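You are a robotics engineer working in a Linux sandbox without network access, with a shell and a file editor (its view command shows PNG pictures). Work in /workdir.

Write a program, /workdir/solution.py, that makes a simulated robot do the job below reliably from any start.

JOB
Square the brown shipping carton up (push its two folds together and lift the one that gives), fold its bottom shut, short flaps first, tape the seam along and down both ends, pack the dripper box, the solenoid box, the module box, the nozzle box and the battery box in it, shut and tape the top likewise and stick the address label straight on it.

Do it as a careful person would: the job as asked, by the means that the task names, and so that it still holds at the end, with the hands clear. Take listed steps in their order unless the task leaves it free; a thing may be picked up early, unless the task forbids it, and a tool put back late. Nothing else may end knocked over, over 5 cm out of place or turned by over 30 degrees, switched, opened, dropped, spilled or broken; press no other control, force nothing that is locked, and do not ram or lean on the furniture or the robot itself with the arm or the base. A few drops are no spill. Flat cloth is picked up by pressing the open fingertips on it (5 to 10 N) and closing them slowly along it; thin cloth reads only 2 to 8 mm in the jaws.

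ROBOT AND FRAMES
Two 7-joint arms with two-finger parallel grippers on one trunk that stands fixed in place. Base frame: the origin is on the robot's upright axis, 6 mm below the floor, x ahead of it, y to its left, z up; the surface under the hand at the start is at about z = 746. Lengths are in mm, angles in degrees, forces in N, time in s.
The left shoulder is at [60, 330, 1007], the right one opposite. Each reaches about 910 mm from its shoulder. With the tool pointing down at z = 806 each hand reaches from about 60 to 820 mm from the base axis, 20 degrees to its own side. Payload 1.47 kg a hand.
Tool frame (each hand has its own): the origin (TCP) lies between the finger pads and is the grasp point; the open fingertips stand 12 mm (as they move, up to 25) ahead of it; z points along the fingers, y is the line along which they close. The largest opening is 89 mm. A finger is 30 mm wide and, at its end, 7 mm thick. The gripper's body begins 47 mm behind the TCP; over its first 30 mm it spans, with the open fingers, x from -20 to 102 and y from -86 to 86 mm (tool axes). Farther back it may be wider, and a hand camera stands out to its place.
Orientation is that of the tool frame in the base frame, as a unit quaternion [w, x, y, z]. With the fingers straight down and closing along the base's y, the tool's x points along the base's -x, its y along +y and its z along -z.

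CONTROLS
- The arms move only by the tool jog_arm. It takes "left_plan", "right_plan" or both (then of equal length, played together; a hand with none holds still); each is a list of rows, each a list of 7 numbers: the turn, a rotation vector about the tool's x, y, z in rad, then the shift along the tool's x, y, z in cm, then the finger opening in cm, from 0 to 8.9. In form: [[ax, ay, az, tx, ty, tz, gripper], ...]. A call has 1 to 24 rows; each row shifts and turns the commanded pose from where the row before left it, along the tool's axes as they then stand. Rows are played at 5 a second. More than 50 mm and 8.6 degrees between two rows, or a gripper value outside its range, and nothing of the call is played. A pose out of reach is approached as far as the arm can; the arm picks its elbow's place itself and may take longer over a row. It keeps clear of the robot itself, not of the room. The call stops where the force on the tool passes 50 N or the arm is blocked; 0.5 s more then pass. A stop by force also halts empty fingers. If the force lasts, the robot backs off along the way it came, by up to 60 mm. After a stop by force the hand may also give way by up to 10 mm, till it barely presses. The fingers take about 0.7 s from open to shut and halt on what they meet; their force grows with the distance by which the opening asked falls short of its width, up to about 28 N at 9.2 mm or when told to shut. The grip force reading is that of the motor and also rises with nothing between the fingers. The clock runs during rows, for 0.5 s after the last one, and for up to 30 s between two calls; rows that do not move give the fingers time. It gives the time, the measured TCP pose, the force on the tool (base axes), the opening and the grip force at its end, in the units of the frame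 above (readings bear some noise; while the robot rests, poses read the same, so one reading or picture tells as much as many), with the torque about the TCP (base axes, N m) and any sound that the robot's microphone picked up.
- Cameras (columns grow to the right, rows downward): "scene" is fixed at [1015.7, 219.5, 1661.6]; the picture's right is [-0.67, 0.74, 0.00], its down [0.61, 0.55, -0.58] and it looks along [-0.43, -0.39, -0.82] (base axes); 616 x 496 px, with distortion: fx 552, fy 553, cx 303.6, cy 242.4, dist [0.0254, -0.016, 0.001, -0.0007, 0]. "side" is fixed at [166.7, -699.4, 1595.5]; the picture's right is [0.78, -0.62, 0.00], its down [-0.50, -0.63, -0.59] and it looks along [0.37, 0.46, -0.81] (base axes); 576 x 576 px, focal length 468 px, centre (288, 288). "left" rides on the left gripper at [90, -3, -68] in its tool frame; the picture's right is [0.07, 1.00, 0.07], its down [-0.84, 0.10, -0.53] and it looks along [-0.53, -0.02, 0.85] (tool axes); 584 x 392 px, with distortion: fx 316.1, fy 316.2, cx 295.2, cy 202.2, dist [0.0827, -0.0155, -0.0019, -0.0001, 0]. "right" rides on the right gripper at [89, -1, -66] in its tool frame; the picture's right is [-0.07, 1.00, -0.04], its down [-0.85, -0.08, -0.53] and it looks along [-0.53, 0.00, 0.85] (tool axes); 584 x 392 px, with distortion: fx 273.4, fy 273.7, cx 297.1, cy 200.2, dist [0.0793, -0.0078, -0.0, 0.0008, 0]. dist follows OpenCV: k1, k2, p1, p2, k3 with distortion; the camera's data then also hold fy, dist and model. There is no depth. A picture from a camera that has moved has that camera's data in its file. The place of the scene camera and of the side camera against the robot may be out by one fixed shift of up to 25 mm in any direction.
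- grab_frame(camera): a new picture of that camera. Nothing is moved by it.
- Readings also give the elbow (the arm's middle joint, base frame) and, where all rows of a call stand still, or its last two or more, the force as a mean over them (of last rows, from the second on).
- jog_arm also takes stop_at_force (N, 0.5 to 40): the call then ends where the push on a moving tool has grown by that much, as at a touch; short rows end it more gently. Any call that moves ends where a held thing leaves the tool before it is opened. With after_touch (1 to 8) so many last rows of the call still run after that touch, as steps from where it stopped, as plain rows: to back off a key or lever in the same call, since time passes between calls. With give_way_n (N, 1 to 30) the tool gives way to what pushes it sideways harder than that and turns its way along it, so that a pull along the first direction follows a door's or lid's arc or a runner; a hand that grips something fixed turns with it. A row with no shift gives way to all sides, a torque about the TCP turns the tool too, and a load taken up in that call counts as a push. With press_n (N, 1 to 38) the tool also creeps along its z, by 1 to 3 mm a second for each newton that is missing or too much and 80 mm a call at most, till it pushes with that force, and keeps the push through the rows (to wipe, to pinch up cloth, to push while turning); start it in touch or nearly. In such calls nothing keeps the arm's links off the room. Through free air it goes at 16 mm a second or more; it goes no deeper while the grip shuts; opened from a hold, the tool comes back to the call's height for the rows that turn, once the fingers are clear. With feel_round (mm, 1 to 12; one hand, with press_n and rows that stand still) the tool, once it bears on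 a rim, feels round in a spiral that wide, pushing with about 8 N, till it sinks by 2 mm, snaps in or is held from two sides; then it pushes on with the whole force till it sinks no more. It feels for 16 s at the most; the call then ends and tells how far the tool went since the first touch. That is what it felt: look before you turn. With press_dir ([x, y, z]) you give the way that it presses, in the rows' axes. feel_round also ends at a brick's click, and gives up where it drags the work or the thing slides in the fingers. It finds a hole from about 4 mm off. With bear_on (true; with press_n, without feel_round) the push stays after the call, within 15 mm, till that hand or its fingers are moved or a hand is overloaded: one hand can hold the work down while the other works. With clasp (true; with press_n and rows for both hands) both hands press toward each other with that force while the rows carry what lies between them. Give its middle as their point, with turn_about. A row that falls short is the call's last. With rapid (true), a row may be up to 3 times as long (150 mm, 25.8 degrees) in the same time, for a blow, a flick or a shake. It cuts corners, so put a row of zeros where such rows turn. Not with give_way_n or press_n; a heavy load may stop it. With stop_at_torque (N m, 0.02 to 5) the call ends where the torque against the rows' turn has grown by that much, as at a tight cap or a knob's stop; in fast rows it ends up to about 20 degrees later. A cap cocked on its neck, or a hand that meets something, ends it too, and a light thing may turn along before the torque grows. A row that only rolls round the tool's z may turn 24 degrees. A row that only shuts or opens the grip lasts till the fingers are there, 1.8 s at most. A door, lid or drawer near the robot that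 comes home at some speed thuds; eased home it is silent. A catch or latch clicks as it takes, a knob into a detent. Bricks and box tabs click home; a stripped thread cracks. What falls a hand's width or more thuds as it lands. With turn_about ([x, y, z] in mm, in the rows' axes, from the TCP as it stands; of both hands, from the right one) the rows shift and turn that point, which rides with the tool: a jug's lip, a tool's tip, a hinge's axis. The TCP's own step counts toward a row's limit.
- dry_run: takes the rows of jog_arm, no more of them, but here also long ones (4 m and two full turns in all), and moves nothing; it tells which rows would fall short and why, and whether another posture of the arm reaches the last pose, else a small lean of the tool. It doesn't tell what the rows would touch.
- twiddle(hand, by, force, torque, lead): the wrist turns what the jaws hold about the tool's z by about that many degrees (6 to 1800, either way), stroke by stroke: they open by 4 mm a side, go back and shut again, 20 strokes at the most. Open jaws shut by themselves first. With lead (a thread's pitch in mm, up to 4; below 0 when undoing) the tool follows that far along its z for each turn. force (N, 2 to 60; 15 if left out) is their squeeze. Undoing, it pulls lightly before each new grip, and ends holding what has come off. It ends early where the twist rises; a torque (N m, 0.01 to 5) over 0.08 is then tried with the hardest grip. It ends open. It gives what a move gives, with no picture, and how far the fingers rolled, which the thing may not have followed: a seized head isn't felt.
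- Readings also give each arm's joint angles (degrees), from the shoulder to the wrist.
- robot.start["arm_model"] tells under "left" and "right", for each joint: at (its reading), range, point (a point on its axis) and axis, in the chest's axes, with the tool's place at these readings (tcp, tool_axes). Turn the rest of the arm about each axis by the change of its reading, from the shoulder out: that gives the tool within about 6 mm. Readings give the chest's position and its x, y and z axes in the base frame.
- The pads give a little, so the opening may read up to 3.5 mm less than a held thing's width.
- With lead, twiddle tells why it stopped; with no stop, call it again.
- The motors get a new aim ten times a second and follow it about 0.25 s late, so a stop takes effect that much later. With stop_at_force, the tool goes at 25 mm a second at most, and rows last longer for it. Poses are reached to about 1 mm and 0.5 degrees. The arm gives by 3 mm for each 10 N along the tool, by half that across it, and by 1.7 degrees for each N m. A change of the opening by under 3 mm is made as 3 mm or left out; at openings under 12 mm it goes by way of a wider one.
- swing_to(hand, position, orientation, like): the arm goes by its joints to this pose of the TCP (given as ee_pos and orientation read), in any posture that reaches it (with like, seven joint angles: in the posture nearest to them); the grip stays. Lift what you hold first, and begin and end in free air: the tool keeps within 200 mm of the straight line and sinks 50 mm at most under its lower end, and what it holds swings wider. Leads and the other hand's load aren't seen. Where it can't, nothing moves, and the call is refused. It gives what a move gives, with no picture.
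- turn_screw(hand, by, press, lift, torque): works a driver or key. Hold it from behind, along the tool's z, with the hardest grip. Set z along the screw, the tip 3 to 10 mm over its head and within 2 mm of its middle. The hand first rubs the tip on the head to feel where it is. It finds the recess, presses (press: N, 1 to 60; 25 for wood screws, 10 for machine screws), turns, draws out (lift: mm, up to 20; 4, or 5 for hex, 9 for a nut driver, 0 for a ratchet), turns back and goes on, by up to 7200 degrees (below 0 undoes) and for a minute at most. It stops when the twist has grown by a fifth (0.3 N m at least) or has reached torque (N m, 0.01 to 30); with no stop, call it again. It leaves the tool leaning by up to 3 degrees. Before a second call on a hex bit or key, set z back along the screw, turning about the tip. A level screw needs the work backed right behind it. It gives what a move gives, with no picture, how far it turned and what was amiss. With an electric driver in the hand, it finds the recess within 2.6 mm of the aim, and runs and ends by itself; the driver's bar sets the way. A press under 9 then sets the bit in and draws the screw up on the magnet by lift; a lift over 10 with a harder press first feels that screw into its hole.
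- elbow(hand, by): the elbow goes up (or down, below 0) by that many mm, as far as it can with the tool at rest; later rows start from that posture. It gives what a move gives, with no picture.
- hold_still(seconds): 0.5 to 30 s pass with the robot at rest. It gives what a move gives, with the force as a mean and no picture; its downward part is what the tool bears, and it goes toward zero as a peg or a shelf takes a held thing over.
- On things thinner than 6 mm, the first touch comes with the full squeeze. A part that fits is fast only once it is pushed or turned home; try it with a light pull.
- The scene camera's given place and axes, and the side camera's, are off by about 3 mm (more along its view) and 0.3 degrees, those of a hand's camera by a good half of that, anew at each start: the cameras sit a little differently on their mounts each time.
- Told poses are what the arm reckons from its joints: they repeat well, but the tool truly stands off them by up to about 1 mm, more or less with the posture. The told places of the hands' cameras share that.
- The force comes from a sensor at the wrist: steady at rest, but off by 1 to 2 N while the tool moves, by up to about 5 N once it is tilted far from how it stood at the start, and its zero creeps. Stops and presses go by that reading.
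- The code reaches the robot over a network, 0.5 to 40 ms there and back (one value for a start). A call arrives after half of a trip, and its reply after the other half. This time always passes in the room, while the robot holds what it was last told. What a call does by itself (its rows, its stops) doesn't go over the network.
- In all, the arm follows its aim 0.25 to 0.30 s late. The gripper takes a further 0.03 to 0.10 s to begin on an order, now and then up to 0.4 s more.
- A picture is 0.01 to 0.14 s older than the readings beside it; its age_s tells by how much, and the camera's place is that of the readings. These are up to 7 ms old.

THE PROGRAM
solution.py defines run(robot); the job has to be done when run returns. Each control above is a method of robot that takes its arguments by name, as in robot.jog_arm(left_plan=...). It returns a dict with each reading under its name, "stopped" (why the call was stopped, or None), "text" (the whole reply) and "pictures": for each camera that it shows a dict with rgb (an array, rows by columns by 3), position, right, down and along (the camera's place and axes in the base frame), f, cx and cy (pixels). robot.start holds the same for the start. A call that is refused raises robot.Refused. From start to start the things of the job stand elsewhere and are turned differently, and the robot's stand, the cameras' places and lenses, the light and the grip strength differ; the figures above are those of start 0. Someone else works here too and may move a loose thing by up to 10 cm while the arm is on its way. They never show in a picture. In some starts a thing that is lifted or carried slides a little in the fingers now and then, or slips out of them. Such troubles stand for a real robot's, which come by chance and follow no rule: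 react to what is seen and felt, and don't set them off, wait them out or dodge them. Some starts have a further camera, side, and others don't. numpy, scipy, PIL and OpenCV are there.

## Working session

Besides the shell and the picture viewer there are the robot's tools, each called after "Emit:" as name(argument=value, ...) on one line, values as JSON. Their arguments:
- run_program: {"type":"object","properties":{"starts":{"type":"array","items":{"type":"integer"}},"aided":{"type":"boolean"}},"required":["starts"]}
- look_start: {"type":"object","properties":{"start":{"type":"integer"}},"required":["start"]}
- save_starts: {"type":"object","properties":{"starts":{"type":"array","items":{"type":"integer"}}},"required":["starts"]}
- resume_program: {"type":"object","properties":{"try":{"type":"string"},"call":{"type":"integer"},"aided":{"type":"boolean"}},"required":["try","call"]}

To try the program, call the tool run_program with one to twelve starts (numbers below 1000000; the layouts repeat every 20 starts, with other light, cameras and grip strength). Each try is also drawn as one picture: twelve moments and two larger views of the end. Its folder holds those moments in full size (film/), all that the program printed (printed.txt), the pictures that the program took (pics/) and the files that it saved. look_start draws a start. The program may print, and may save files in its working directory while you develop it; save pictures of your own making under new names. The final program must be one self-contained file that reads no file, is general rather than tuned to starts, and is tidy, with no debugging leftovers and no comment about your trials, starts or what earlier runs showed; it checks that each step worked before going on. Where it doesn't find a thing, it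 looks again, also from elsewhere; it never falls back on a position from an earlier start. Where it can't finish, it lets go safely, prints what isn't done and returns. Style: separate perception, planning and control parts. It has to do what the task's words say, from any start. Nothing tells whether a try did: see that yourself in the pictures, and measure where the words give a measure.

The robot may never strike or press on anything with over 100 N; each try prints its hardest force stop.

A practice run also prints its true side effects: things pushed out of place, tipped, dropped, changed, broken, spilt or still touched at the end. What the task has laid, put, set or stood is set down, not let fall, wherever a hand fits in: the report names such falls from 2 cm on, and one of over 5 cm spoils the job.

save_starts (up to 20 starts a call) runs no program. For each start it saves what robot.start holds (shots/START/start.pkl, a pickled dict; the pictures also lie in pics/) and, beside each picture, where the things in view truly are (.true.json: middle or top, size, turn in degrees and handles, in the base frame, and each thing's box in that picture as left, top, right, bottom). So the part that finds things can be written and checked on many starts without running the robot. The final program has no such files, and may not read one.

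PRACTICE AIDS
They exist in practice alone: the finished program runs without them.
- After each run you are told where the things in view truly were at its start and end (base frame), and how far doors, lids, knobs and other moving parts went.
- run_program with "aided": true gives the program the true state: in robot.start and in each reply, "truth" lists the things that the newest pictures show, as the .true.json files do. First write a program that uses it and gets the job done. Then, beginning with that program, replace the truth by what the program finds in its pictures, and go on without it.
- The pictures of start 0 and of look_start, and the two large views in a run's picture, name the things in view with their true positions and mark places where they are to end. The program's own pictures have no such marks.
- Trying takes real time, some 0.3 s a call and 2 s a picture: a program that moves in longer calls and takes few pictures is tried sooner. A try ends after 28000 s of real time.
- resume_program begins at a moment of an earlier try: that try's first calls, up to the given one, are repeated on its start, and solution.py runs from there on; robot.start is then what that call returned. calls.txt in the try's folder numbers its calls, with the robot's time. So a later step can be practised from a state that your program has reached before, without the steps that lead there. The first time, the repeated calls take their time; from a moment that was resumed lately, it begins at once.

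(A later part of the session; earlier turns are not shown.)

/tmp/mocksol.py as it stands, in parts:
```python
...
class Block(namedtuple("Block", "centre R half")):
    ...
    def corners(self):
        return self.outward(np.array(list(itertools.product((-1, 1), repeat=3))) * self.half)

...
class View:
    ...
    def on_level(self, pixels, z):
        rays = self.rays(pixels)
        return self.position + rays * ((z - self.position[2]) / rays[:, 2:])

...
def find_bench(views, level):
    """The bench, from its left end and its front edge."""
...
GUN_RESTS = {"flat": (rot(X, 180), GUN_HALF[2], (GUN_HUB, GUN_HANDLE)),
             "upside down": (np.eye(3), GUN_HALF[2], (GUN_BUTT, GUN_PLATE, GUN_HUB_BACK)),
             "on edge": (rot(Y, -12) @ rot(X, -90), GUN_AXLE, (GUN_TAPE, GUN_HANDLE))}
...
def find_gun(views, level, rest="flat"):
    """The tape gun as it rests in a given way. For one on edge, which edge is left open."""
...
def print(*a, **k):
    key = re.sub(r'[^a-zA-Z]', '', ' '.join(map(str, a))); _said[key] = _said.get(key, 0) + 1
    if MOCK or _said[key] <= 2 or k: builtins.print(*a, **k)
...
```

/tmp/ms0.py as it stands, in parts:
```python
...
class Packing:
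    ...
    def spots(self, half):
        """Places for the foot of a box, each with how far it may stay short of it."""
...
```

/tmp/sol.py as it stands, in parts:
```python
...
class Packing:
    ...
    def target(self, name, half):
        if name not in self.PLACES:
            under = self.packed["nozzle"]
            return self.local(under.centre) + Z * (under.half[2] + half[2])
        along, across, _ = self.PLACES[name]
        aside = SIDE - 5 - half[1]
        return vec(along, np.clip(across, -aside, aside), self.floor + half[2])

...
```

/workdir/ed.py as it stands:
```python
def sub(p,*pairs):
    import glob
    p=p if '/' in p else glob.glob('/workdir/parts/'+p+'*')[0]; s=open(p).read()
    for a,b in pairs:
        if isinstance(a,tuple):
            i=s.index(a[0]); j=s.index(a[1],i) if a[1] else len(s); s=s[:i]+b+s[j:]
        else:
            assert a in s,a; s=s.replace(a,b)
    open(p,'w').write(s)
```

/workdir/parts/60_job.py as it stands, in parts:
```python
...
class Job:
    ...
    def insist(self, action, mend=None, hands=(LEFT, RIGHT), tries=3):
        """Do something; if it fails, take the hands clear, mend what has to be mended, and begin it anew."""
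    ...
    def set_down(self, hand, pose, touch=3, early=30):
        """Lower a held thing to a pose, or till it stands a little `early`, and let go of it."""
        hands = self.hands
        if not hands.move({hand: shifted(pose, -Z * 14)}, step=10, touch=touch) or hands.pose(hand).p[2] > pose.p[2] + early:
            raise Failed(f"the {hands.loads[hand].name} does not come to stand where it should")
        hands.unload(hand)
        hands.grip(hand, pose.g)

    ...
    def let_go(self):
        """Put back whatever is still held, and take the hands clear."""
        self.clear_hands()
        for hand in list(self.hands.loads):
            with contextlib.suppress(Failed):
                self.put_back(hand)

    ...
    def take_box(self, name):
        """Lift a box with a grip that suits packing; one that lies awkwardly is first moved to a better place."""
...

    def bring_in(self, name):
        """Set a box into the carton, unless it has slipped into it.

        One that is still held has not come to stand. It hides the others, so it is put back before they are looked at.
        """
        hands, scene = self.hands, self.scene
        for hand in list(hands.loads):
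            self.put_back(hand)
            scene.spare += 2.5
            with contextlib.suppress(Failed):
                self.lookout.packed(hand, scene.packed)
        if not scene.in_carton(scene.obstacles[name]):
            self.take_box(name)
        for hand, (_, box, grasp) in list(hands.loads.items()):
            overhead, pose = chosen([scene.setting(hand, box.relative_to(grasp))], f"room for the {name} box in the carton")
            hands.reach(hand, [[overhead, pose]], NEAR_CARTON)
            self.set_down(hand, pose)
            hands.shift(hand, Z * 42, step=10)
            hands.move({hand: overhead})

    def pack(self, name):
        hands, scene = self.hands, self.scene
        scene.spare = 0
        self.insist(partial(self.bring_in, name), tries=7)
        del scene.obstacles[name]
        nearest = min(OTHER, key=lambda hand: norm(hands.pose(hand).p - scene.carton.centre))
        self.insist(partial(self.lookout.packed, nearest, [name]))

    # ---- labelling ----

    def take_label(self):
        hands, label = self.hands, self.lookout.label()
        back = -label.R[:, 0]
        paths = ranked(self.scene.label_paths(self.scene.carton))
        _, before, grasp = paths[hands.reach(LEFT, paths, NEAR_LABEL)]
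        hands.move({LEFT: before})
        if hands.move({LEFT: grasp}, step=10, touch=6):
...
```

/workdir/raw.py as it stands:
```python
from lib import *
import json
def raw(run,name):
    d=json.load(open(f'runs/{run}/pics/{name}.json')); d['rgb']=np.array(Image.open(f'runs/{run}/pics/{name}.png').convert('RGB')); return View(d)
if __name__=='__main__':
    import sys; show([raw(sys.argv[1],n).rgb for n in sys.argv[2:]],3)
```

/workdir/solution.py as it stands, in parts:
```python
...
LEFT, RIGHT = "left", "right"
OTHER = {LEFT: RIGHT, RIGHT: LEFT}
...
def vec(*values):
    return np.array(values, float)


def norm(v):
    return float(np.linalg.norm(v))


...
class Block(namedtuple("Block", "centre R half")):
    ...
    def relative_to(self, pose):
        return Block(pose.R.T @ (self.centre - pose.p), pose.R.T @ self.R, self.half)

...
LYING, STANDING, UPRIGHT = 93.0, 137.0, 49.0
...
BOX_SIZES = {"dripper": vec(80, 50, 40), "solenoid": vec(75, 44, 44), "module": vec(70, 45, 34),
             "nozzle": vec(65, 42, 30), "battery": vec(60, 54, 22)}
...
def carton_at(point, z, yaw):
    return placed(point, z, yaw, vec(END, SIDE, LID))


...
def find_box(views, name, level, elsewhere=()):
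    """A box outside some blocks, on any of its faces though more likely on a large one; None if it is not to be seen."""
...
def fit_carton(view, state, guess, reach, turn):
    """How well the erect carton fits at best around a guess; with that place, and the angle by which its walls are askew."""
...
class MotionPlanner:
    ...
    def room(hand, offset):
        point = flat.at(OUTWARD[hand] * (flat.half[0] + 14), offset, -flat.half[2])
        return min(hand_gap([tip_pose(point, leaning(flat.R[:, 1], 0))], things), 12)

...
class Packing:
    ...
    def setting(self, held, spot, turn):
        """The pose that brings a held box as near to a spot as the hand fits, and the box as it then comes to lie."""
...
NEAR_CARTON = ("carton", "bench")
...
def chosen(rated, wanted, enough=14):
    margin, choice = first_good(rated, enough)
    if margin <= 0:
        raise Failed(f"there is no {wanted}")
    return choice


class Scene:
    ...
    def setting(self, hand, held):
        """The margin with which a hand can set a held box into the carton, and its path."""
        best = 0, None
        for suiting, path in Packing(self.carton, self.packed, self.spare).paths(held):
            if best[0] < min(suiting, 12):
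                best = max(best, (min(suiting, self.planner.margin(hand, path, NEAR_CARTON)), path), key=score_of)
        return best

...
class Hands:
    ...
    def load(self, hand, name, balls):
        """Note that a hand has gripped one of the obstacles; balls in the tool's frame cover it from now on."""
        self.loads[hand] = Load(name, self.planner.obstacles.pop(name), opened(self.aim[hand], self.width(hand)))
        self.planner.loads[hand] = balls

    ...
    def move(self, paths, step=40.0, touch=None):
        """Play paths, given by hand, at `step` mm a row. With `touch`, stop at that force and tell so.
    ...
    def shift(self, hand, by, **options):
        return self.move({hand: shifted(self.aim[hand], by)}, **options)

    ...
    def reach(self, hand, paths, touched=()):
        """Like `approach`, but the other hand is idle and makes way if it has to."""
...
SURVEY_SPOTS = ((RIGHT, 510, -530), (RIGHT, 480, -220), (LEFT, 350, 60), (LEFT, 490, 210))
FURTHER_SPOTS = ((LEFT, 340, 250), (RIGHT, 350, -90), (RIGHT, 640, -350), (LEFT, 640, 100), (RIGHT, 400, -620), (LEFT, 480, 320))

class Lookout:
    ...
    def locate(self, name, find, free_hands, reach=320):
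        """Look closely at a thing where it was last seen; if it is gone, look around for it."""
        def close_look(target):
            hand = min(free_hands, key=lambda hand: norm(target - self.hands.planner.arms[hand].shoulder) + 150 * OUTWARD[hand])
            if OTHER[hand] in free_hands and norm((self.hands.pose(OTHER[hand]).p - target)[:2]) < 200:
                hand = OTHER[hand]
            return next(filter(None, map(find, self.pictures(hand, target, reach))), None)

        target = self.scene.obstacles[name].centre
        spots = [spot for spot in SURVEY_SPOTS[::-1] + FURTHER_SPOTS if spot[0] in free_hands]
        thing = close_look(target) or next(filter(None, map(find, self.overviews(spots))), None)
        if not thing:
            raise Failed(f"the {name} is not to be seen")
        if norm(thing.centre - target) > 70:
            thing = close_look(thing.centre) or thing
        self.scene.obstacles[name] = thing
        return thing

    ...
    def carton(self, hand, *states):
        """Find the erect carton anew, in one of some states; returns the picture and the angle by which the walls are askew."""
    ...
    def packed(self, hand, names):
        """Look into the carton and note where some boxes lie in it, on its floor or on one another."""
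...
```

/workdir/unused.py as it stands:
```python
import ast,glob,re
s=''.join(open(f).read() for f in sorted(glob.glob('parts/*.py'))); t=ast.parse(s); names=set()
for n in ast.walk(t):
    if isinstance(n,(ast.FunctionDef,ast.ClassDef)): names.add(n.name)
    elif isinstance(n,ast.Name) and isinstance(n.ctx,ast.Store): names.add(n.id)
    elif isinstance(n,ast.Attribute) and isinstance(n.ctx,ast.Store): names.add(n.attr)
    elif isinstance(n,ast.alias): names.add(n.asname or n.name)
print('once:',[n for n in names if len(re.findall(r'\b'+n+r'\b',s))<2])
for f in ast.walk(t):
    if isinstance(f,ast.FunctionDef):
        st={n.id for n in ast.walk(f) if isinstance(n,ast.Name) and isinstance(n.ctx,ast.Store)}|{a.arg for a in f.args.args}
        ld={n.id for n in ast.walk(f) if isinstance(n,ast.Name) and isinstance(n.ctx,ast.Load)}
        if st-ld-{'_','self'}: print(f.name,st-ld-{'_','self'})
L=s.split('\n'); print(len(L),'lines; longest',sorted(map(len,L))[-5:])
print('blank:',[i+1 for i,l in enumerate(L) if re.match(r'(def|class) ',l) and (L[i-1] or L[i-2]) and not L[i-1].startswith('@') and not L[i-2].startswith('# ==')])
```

View /workdir/v/g521.png

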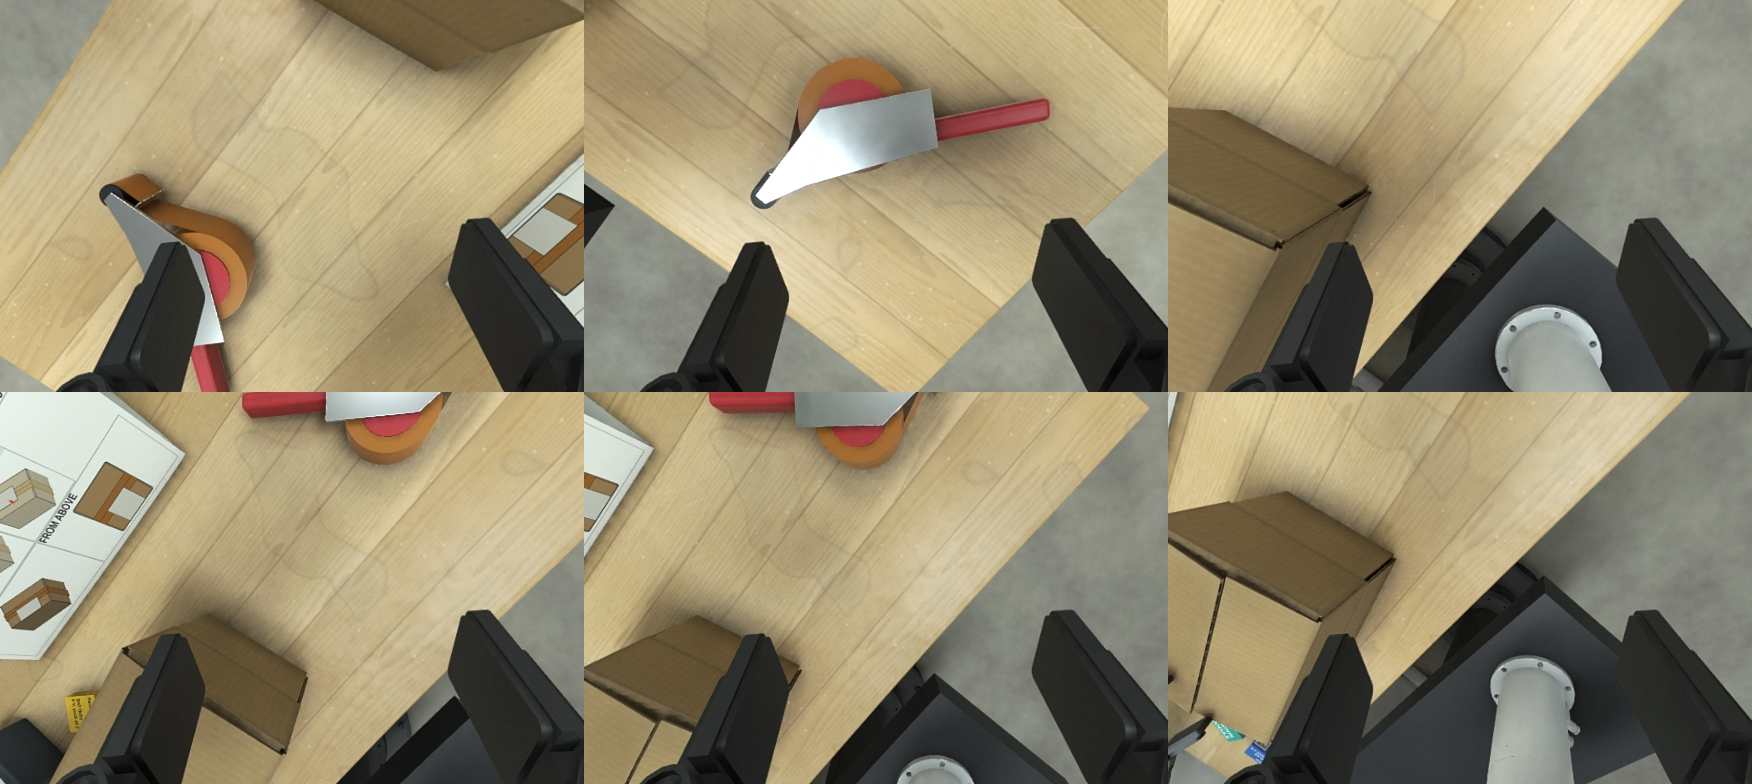

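```bash
cd /workdir; cat > t_521.py <<'E'
from raw import *
import os
r='110_start521'; level=735
for p in ('145_right','169_right','179_right','209_right','219_right'):
    v=raw(r,p); print(p,[(k,g.centre,round(g.yaw)) for k in GUN_RESTS if (g:=find_gun([v],level,k))])
v=raw(r,'209_right'); print('butt',v.on_level([[245,10]],level+40),'hub',v.on_level([[385,12]],level+55))
V=[raw(r,f[:-4]) for f in sorted(os.listdir(f'runs/{r}/pics')) if f.endswith('png') and 0<int(f[:3])<22]; b=find_bench(V,level); print(b.centre,b.half,b.yaw,b.corners()[::2,:2])
L=[l.split() for l in open(f'runs/{r}/calls.txt') if l[0].isdigit()]
names=sorted((f[:-5] for f in os.listdir(f'runs/{r}/pics') if f.endswith('json') and 'true' not in f and not f.startswith('000')),key=lambda s:int(s.split('_')[0]))
m=dict(zip([int(l[0]) for l in L if l[-1]=='grab_frame'],names))
print(' '.join(f"{l[0]}:{l[-1][0]}{float(l[1])-float(p[1]):.1f}{' ['+m[int(l[0])]+']' if int(l[0]) in m else ''}" for p,l in zip(L,L[1:]) if 126<=int(l[0])<=176))
E
python3 t_521.py; awk '/^def gun_hoists/,/^def gun_tipping/' parts/40_moves.py | head -50; awk '/^def viewing_poses/,/^$/' parts/40_moves.py; awk '/def check\(/,/^$/' parts/50_control.py; awk '/def swing/,/^$/' parts/50_control.py
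```

```text
145_right [('flat', array([ 454.2, -586.4,  764. ]), -35)]
169_right []
179_right [('upside down', array([ 493.3, -679.7,  764. ]), 140)]
209_right []
219_right []
butt [[ 653.6 -590.8  775. ]] hub [[ 504.1 -684.9  790. ]]
[ 575. -256.  685.] [365. 700.  50.] 0.0 [[ 210. -956.]
 [ 210.  444.]
 [ 940. -956.]
 [ 940.  444.]]
126:j1.3 127:j1.5 128:s1.9 129:s1.5 130:s1.5 131:s2.2 132:s1.9 133:s1.3 134:s1.3 135:s1.3 136:j0.9 137:j2.8 138:j0.7 139:g0.0 [166_right] 140:j2.2 141:g0.0 [169_right] 142:j1.8 143:j0.9 144:g0.0 [172_right] 145:s2.1 146:s1.1 147:s1.0 148:s1.1 149:g0.0 [177_right] 150:j3.2 151:g0.0 [179_right] 152:j3.1 153:j5.0 154:j1.1 155:j1.0 156:j5.7 157:s1.6 158:s1.4 159:s1.7 160:s1.0 161:s1.1 162:j0.8 163:j5.1 164:j1.6 165:j1.1 166:j1.2 167:g0.0 [198_right] 168:j1.2 169:g0.0 [200_right] 170:j1.6 171:g0.0 [202_right] 172:j1.5 173:g0.0 [204_right] 174:j2.2 175:j0.7 176:g0.0 [207_right]
def gun_hoists(gun):
    """Paths on which the gun is gripped by its butt and lifted, so that it swivels in the fingers till it hangs.

    Each comes with the side to which the hand has to face when it lays the gun down on its plate.
    """
    butt, ahead = gun.at(*GUN_HOIST) - Z * 10, gun.R[:, 0]
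    for side, lean, on in itertools.product((1, -1), (0, 20, 40), (80, 230, -60)):
        facing = -side * np.sign(gun.R[2, 2])
        R = leaning(facing * ahead, lean)
        yield side, [*from_above(opened(tip_pose(butt, R), 50)), tip_pose(butt + ahead * on / 3 + Z * 120, R),
                     tip_pose(butt + ahead * on + Z * 285, leaning(facing * ahead, 0))]


def gun_landings(place, side):
    """Paths on which the hanging gun is laid down, nose first."""
    butt, ahead = place.at(*GUN_HOIST), place.R[:, 0]
    return [[tip_pose(butt + ahead * on + Z * up, leaning(side * ahead, side * (44 if up > 225 else lean)))
             for on, up in ((140, 262), (130, 232), (70, 218), (20, 190), (0, 150), (0, 40), (0, -12))] for lean in (44, 28, 18)]


def gun_hanging(side):
    R = np.column_stack([Z, side * Y, -side * X])
    return Block(-R @ GUN_HOIST, R, GUN_HALF)


def gun_as_held():
    gun = Block(np.zeros(3), rot(X, 180), GUN_HALF)
    return gun.relative_to(Pose(gun.at(*GUN_GRIP), leaning(X, GUN_REST), 0))


def gun_balls(held):
    spots = ((38, -9, 62), (100, 30, 32), (138, 45, 32), (-100, 15, 22), (-135, 15, 22))
    return np.array([[*held.at(x, y, 0), radius] for x, y, radius in spots])


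class TapeRun:
    """The way of the gun's roller: up the right wall, along the seam and down the left wall.

    A place on it is the distance to the left of the carton's middle, the height over the lid,
    and the slope of the handle.
    """

    WALL, START, FINISH, STEEP, SHALLOW = END + 14, -45.0, -42.0, 85, 42

    def __init__(self, carton, held):
        self.carton, self.held = carton, held
        self.ahead = -carton.R[:, 0]

    def pose(self, along, up, slope):
        x = -self.ahead * cosd(slope) - Z * sind(slope)
def viewing_poses(target, reach, direction, near):
    """Poses from which a hand's camera sees a point along a direction, those most like a given pose first."""
    camera, sight = vec(90, 0, -67), rot(Y, -24)
    turns = [frame(direction, heading(yaw)) @ sight.T for yaw in range(0, 360, 45)]
    turns.sort(key=lambda R: angle_between(R, near.R))
    return [Pose(target - unit(direction) * reach - R @ camera, R, WIDE) for R in turns]

    def check(self, trouble):
        """Raise what has gone wrong in a move. Fingers that only pressed on a thing may report it lost, which is harmless."""
        if "blocked" in trouble or "leant on" in trouble:
            self.planner.mind_wall(self.bulk(LEFT))
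        lost = "left the tool" in trouble
        for hand, load in list(self.loads.items()):
            if lost and f"({OTHER[hand]} hand)" not in trouble or max(self.width(hand), 6) < load.grasp.g - 3:
                self.unload(hand)
                raise Failed(f"the {load.name} has slipped out of the fingers")
        if trouble and not lost:
            raise Failed(trouble)

    def swing(self, hand, goal):
        """Go to a posture by the joints, in stretches short enough to be foreseen; tells whether it got there."""
        start = self.joints(hand)
        length = np.abs((goal - start) * (1, 1, 1, 1, 0.7, 0.7, 0.4)).max()
        if length < 32:
            place, turn = self.planner.arms[hand].forward(goal)[:2]
            x, y, z, w = Rotation.from_matrix(turn).as_quat().tolist()
            with contextlib.suppress(self.robot.Refused):
                reply = self.call("swing_to", hand=hand, position=place.tolist(), orientation=[w, x, y, z], like=goal.tolist())
                self.resync(hand)
                self.check(reply["stopped"] or "")
                if not reply["stopped"]:
                    return np.abs(self.joints(hand) - goal).max() < 15
        return length > 10 and self.swing(hand, (start + goal) / 2) and self.swing(hand, goal)
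```

```bash
cd /workdir && cmp solution.py final_v8.py && cat parts/*.py | cmp - final_v8.py && python3 - <<'E'
from ed import sub
sub('55',("""FURTHER_SPOTS = ((LEFT, 340, 250), (RIGHT, 350, -90), (RIGHT, 640, -350), (LEFT, 640, 100), (RIGHT, 400, -620), (LEFT, 480, 320))""",
"""FURTHER_SPOTS = ((LEFT, 340, 250), (RIGHT, 350, -90), (RIGHT, 640, -350), (LEFT, 640, 100), (RIGHT, 400, -620), (LEFT, 480, 320),
                 (RIGHT, 540, -760), (RIGHT, 670, -590), (RIGHT, 330, -790), (RIGHT, 320, -420), (LEFT, 690, -110), (LEFT, 670, 290))"""),
("""        spots = [spot for spot in SURVEY_SPOTS[::-1] + FURTHER_SPOTS if spot[0] in free_hands]
""","""        spots = [spot for spot in SURVEY_SPOTS + FURTHER_SPOTS if spot[0] in free_hands]
        spots.sort(key=lambda spot: norm(target[:2] - spot[1:]))
"""))
s=open('parts/60_job.py').read()
a=s.index("    def bring_in(self, name):"); b=s.index("    # ---- labelling ----")
s=s[:a]+'''    def bring_in(self, name):
        """Set a box into the carton, unless it has been seen in it."""
        hands, scene = self.hands, self.scene
        if name not in scene.packed and not hands.loads:
            self.take_box(name)
        for hand, (_, box, grasp) in list(hands.loads.items()):
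            overhead, pose = chosen([scene.setting(hand, box.relative_to(grasp))], f"room for the {name} box in the carton")
            hands.reach(hand, [[overhead, pose]], NEAR_CARTON)
            self.set_down(hand, pose)
            hands.shift(hand, Z * 42, step=10)
            hands.move({hand: overhead})
            self.lookout.packed(hand, [name])

    def review_packing(self, name):
        """Look whether a box has slipped into the carton, and how the others lie.

        One that is still held has not come to stand, and is given more room. It would hide the others, so it is put back first.
        """
        hands, scene = self.hands, self.scene
        if hands.loads:
            scene.spare += 2.5
            self.let_go()
        if not hands.loads:
            nearest = min(OTHER, key=lambda hand: norm(hands.pose(hand).p - scene.carton.centre))
            with contextlib.suppress(Failed):
                self.lookout.packed(nearest, [*scene.packed, name])

    def pack(self, name):
        self.scene.spare = 0
        self.insist(partial(self.bring_in, name), partial(self.review_packing, name), tries=7)
        del self.scene.obstacles[name]

'''+s[b:]
open('parts/60_job.py','w').write(s)
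E
cat > t_false.py <<'E'
"""t_false.py GLOB: which boxes are found inside the open carton, in the order of the look-in pictures of clean runs"""
from raw import *
import sys,os
for d in sorted(x for g in sys.argv[1:] for x in glob.glob('runs/'+g)):
    r=d[5:]; names=sorted((f[:-5] for f in os.listdir(d+'/pics') if f.endswith('json') and 'true' not in f and not f.startswith('000')),key=lambda s:int(s.split('_')[0]))
    meta={n:json.load(open(f'{d}/pics/{n}.json')) for n in names}; o=[]
    t=[x for f in glob.glob(f'shots/{int(r[9:])%20}/pics/*.true.json') for x in (lambda j:j if isinstance(j,list) else j.get('things',[]))(json.load(open(f))) if x['name']=='brown shipping carton']; level=t[0]['centre'][2]-2
    for n in names[20:]:
        p,a=vec(*meta[n]['position']),vec(*meta[n]['along'])
        if not 465<p[2]-level<490: continue
        v=raw(r,n); v.free[240:,:200]=0; v.free[215:,440:]=0; q,(c,_)=fit_carton(v,'open',carton_at(p+a*(level+186-p[2])/a[2],level+UPRIGHT,-82),72,12)
        if q<.55: continue
        o.append(''.join(k[0] for k in BOX_SIZES if (b:=find_box([v],k,level+7,[])) and (np.abs((b.centre-c.centre)@c.R)[:2]<(111,91)).all()) or '-')
    print(r[9:],*o,flush=True)
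E
(timeout 560 python3 t_false.py '105_*' '106_*' '086_*' > /tmp/f0.txt 2>&1 & timeout 560 python3 t_false.py '109_*' '110_*' '100_*' > /tmp/f1.txt 2>&1; wait); cat /tmp/f0.txt /tmp/f1.txt
```

```text
336 d d dm dmn dmb
337 d ds dm dsmn dsmn smnb
338 d ds dsm dsmn smnb
339 d d dm dmn dmb
341 d ds dm dmn smnb
344 d ds dsm dsmn dsmb
345 d ds dsm dsmn dsmb
390 d ds dm dmn smnb
500 d ds dsm dsmn smnb
501 - d ds dsm dmn dmn dsmnb
502 d d ds dsm dmn dmb
503 d d dm dmn dmb
504 d ds dsm dsmn dnb
505 d ds dsm dmn dsmn dnb
506 d ds dsm dsmn smnb
507 d d dm dsmn dnb
508 d ds dsm dsmn dsmn dsmn dsmn dsmn
509 d ds dsm dsmn dsmb
510 d d dm dmn dn
511 - d ds dm dn snb
472 d ds dsm dsmn smnb
473 d d dm dmn dmb
475 d ds dsm dsmn dsnb
476 d d dm dmn dmb
478 d ds dsm dsmn smnb
479 d d dm dmn dmb
482 - d ds dsm dsmn dsmn dsmnb
487 d d dm dmn dmb
512 d ds dsm dsmn dsmb
513 d ds dm dmn dsmb
514 d d dm dmn dnb
515 d d dm dsmn dmb
516 d d dm dsmn dmb
517 d ds dsm dsmn smnb
518 d ds dsm dsmn smnb
519 d d dsm dsmn
521 - ds - ds - - ds -
522 d ds dm dmn dnb
525 d d dsm dsmn dsmb
528 d ds dsm dsmn mnb
```

```bash
cd /workdir && cmp solution.py final_v8.py && echo same && cat parts/*.py > /tmp/v9.py && diff final_v8.py /tmp/v9.py; wc -l /tmp/v9.py; python3 unused.py
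```

```text
same
1907c1907,1908
< FURTHER_SPOTS = ((LEFT, 340, 250), (RIGHT, 350, -90), (RIGHT, 640, -350), (LEFT, 640, 100), (RIGHT, 400, -620), (LEFT, 480, 320))
---
> FURTHER_SPOTS = ((LEFT, 340, 250), (RIGHT, 350, -90), (RIGHT, 640, -350), (LEFT, 640, 100), (RIGHT, 400, -620), (LEFT, 480, 320),
>                  (RIGHT, 540, -760), (RIGHT, 670, -590), (RIGHT, 330, -790), (RIGHT, 320, -420), (LEFT, 690, -110), (LEFT, 670, 290))
2008c2009,2010
<         spots = [spot for spot in SURVEY_SPOTS[::-1] + FURTHER_SPOTS if spot[0] in free_hands]
---
>         spots = [spot for spot in SURVEY_SPOTS + FURTHER_SPOTS if spot[0] in free_hands]
>         spots.sort(key=lambda spot: norm(target[:2] - spot[1:]))
2531,2534c2533
<         """Set a box into the carton, unless it has slipped into it.
< 
<         One that is still held has not come to stand. It hides the others, so it is put back before they are looked at.
<         """
---
>         """Set a box into the carton, unless it has been seen in it."""
2536,2541c2535
<         for hand in list(hands.loads):
<             self.put_back(hand)
<             scene.spare += 2.5
<             with contextlib.suppress(Failed):
<                 self.lookout.packed(hand, scene.packed)
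<         if not scene.in_carton(scene.obstacles[name]):
---
>         if name not in scene.packed and not hands.loads:
2548a2543
>             self.lookout.packed(hand, [name])
2550c2545,2549
<     def pack(self, name):
---
>     def review_packing(self, name):
>         """Look whether a box has slipped into the carton, and how the others lie.
> 
>         One that is still held has not come to stand, and is given more room. It would hide the others, so it is put back first.
>         """
2552,2556c2551,2562
<         scene.spare = 0
<         self.insist(partial(self.bring_in, name), tries=7)
<         del scene.obstacles[name]
<         nearest = min(OTHER, key=lambda hand: norm(hands.pose(hand).p - scene.carton.centre))
<         self.insist(partial(self.lookout.packed, nearest, [name]))
---
>         if hands.loads:
>             scene.spare += 2.5
>             self.let_go()
>         if not hands.loads:
>             nearest = min(OTHER, key=lambda hand: norm(hands.pose(hand).p - scene.carton.centre))
>             with contextlib.suppress(Failed):
>                 self.lookout.packed(nearest, [*scene.packed, name])
> 
>     def pack(self, name):
>         self.scene.spare = 0
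>         self.insist(partial(self.bring_in, name), partial(self.review_packing, name), tries=7)
>         del self.scene.obstacles[name]
2621 /tmp/v9.py
once: []
2622 lines; longest [136, 137, 139, 139, 145]
blank: []
```

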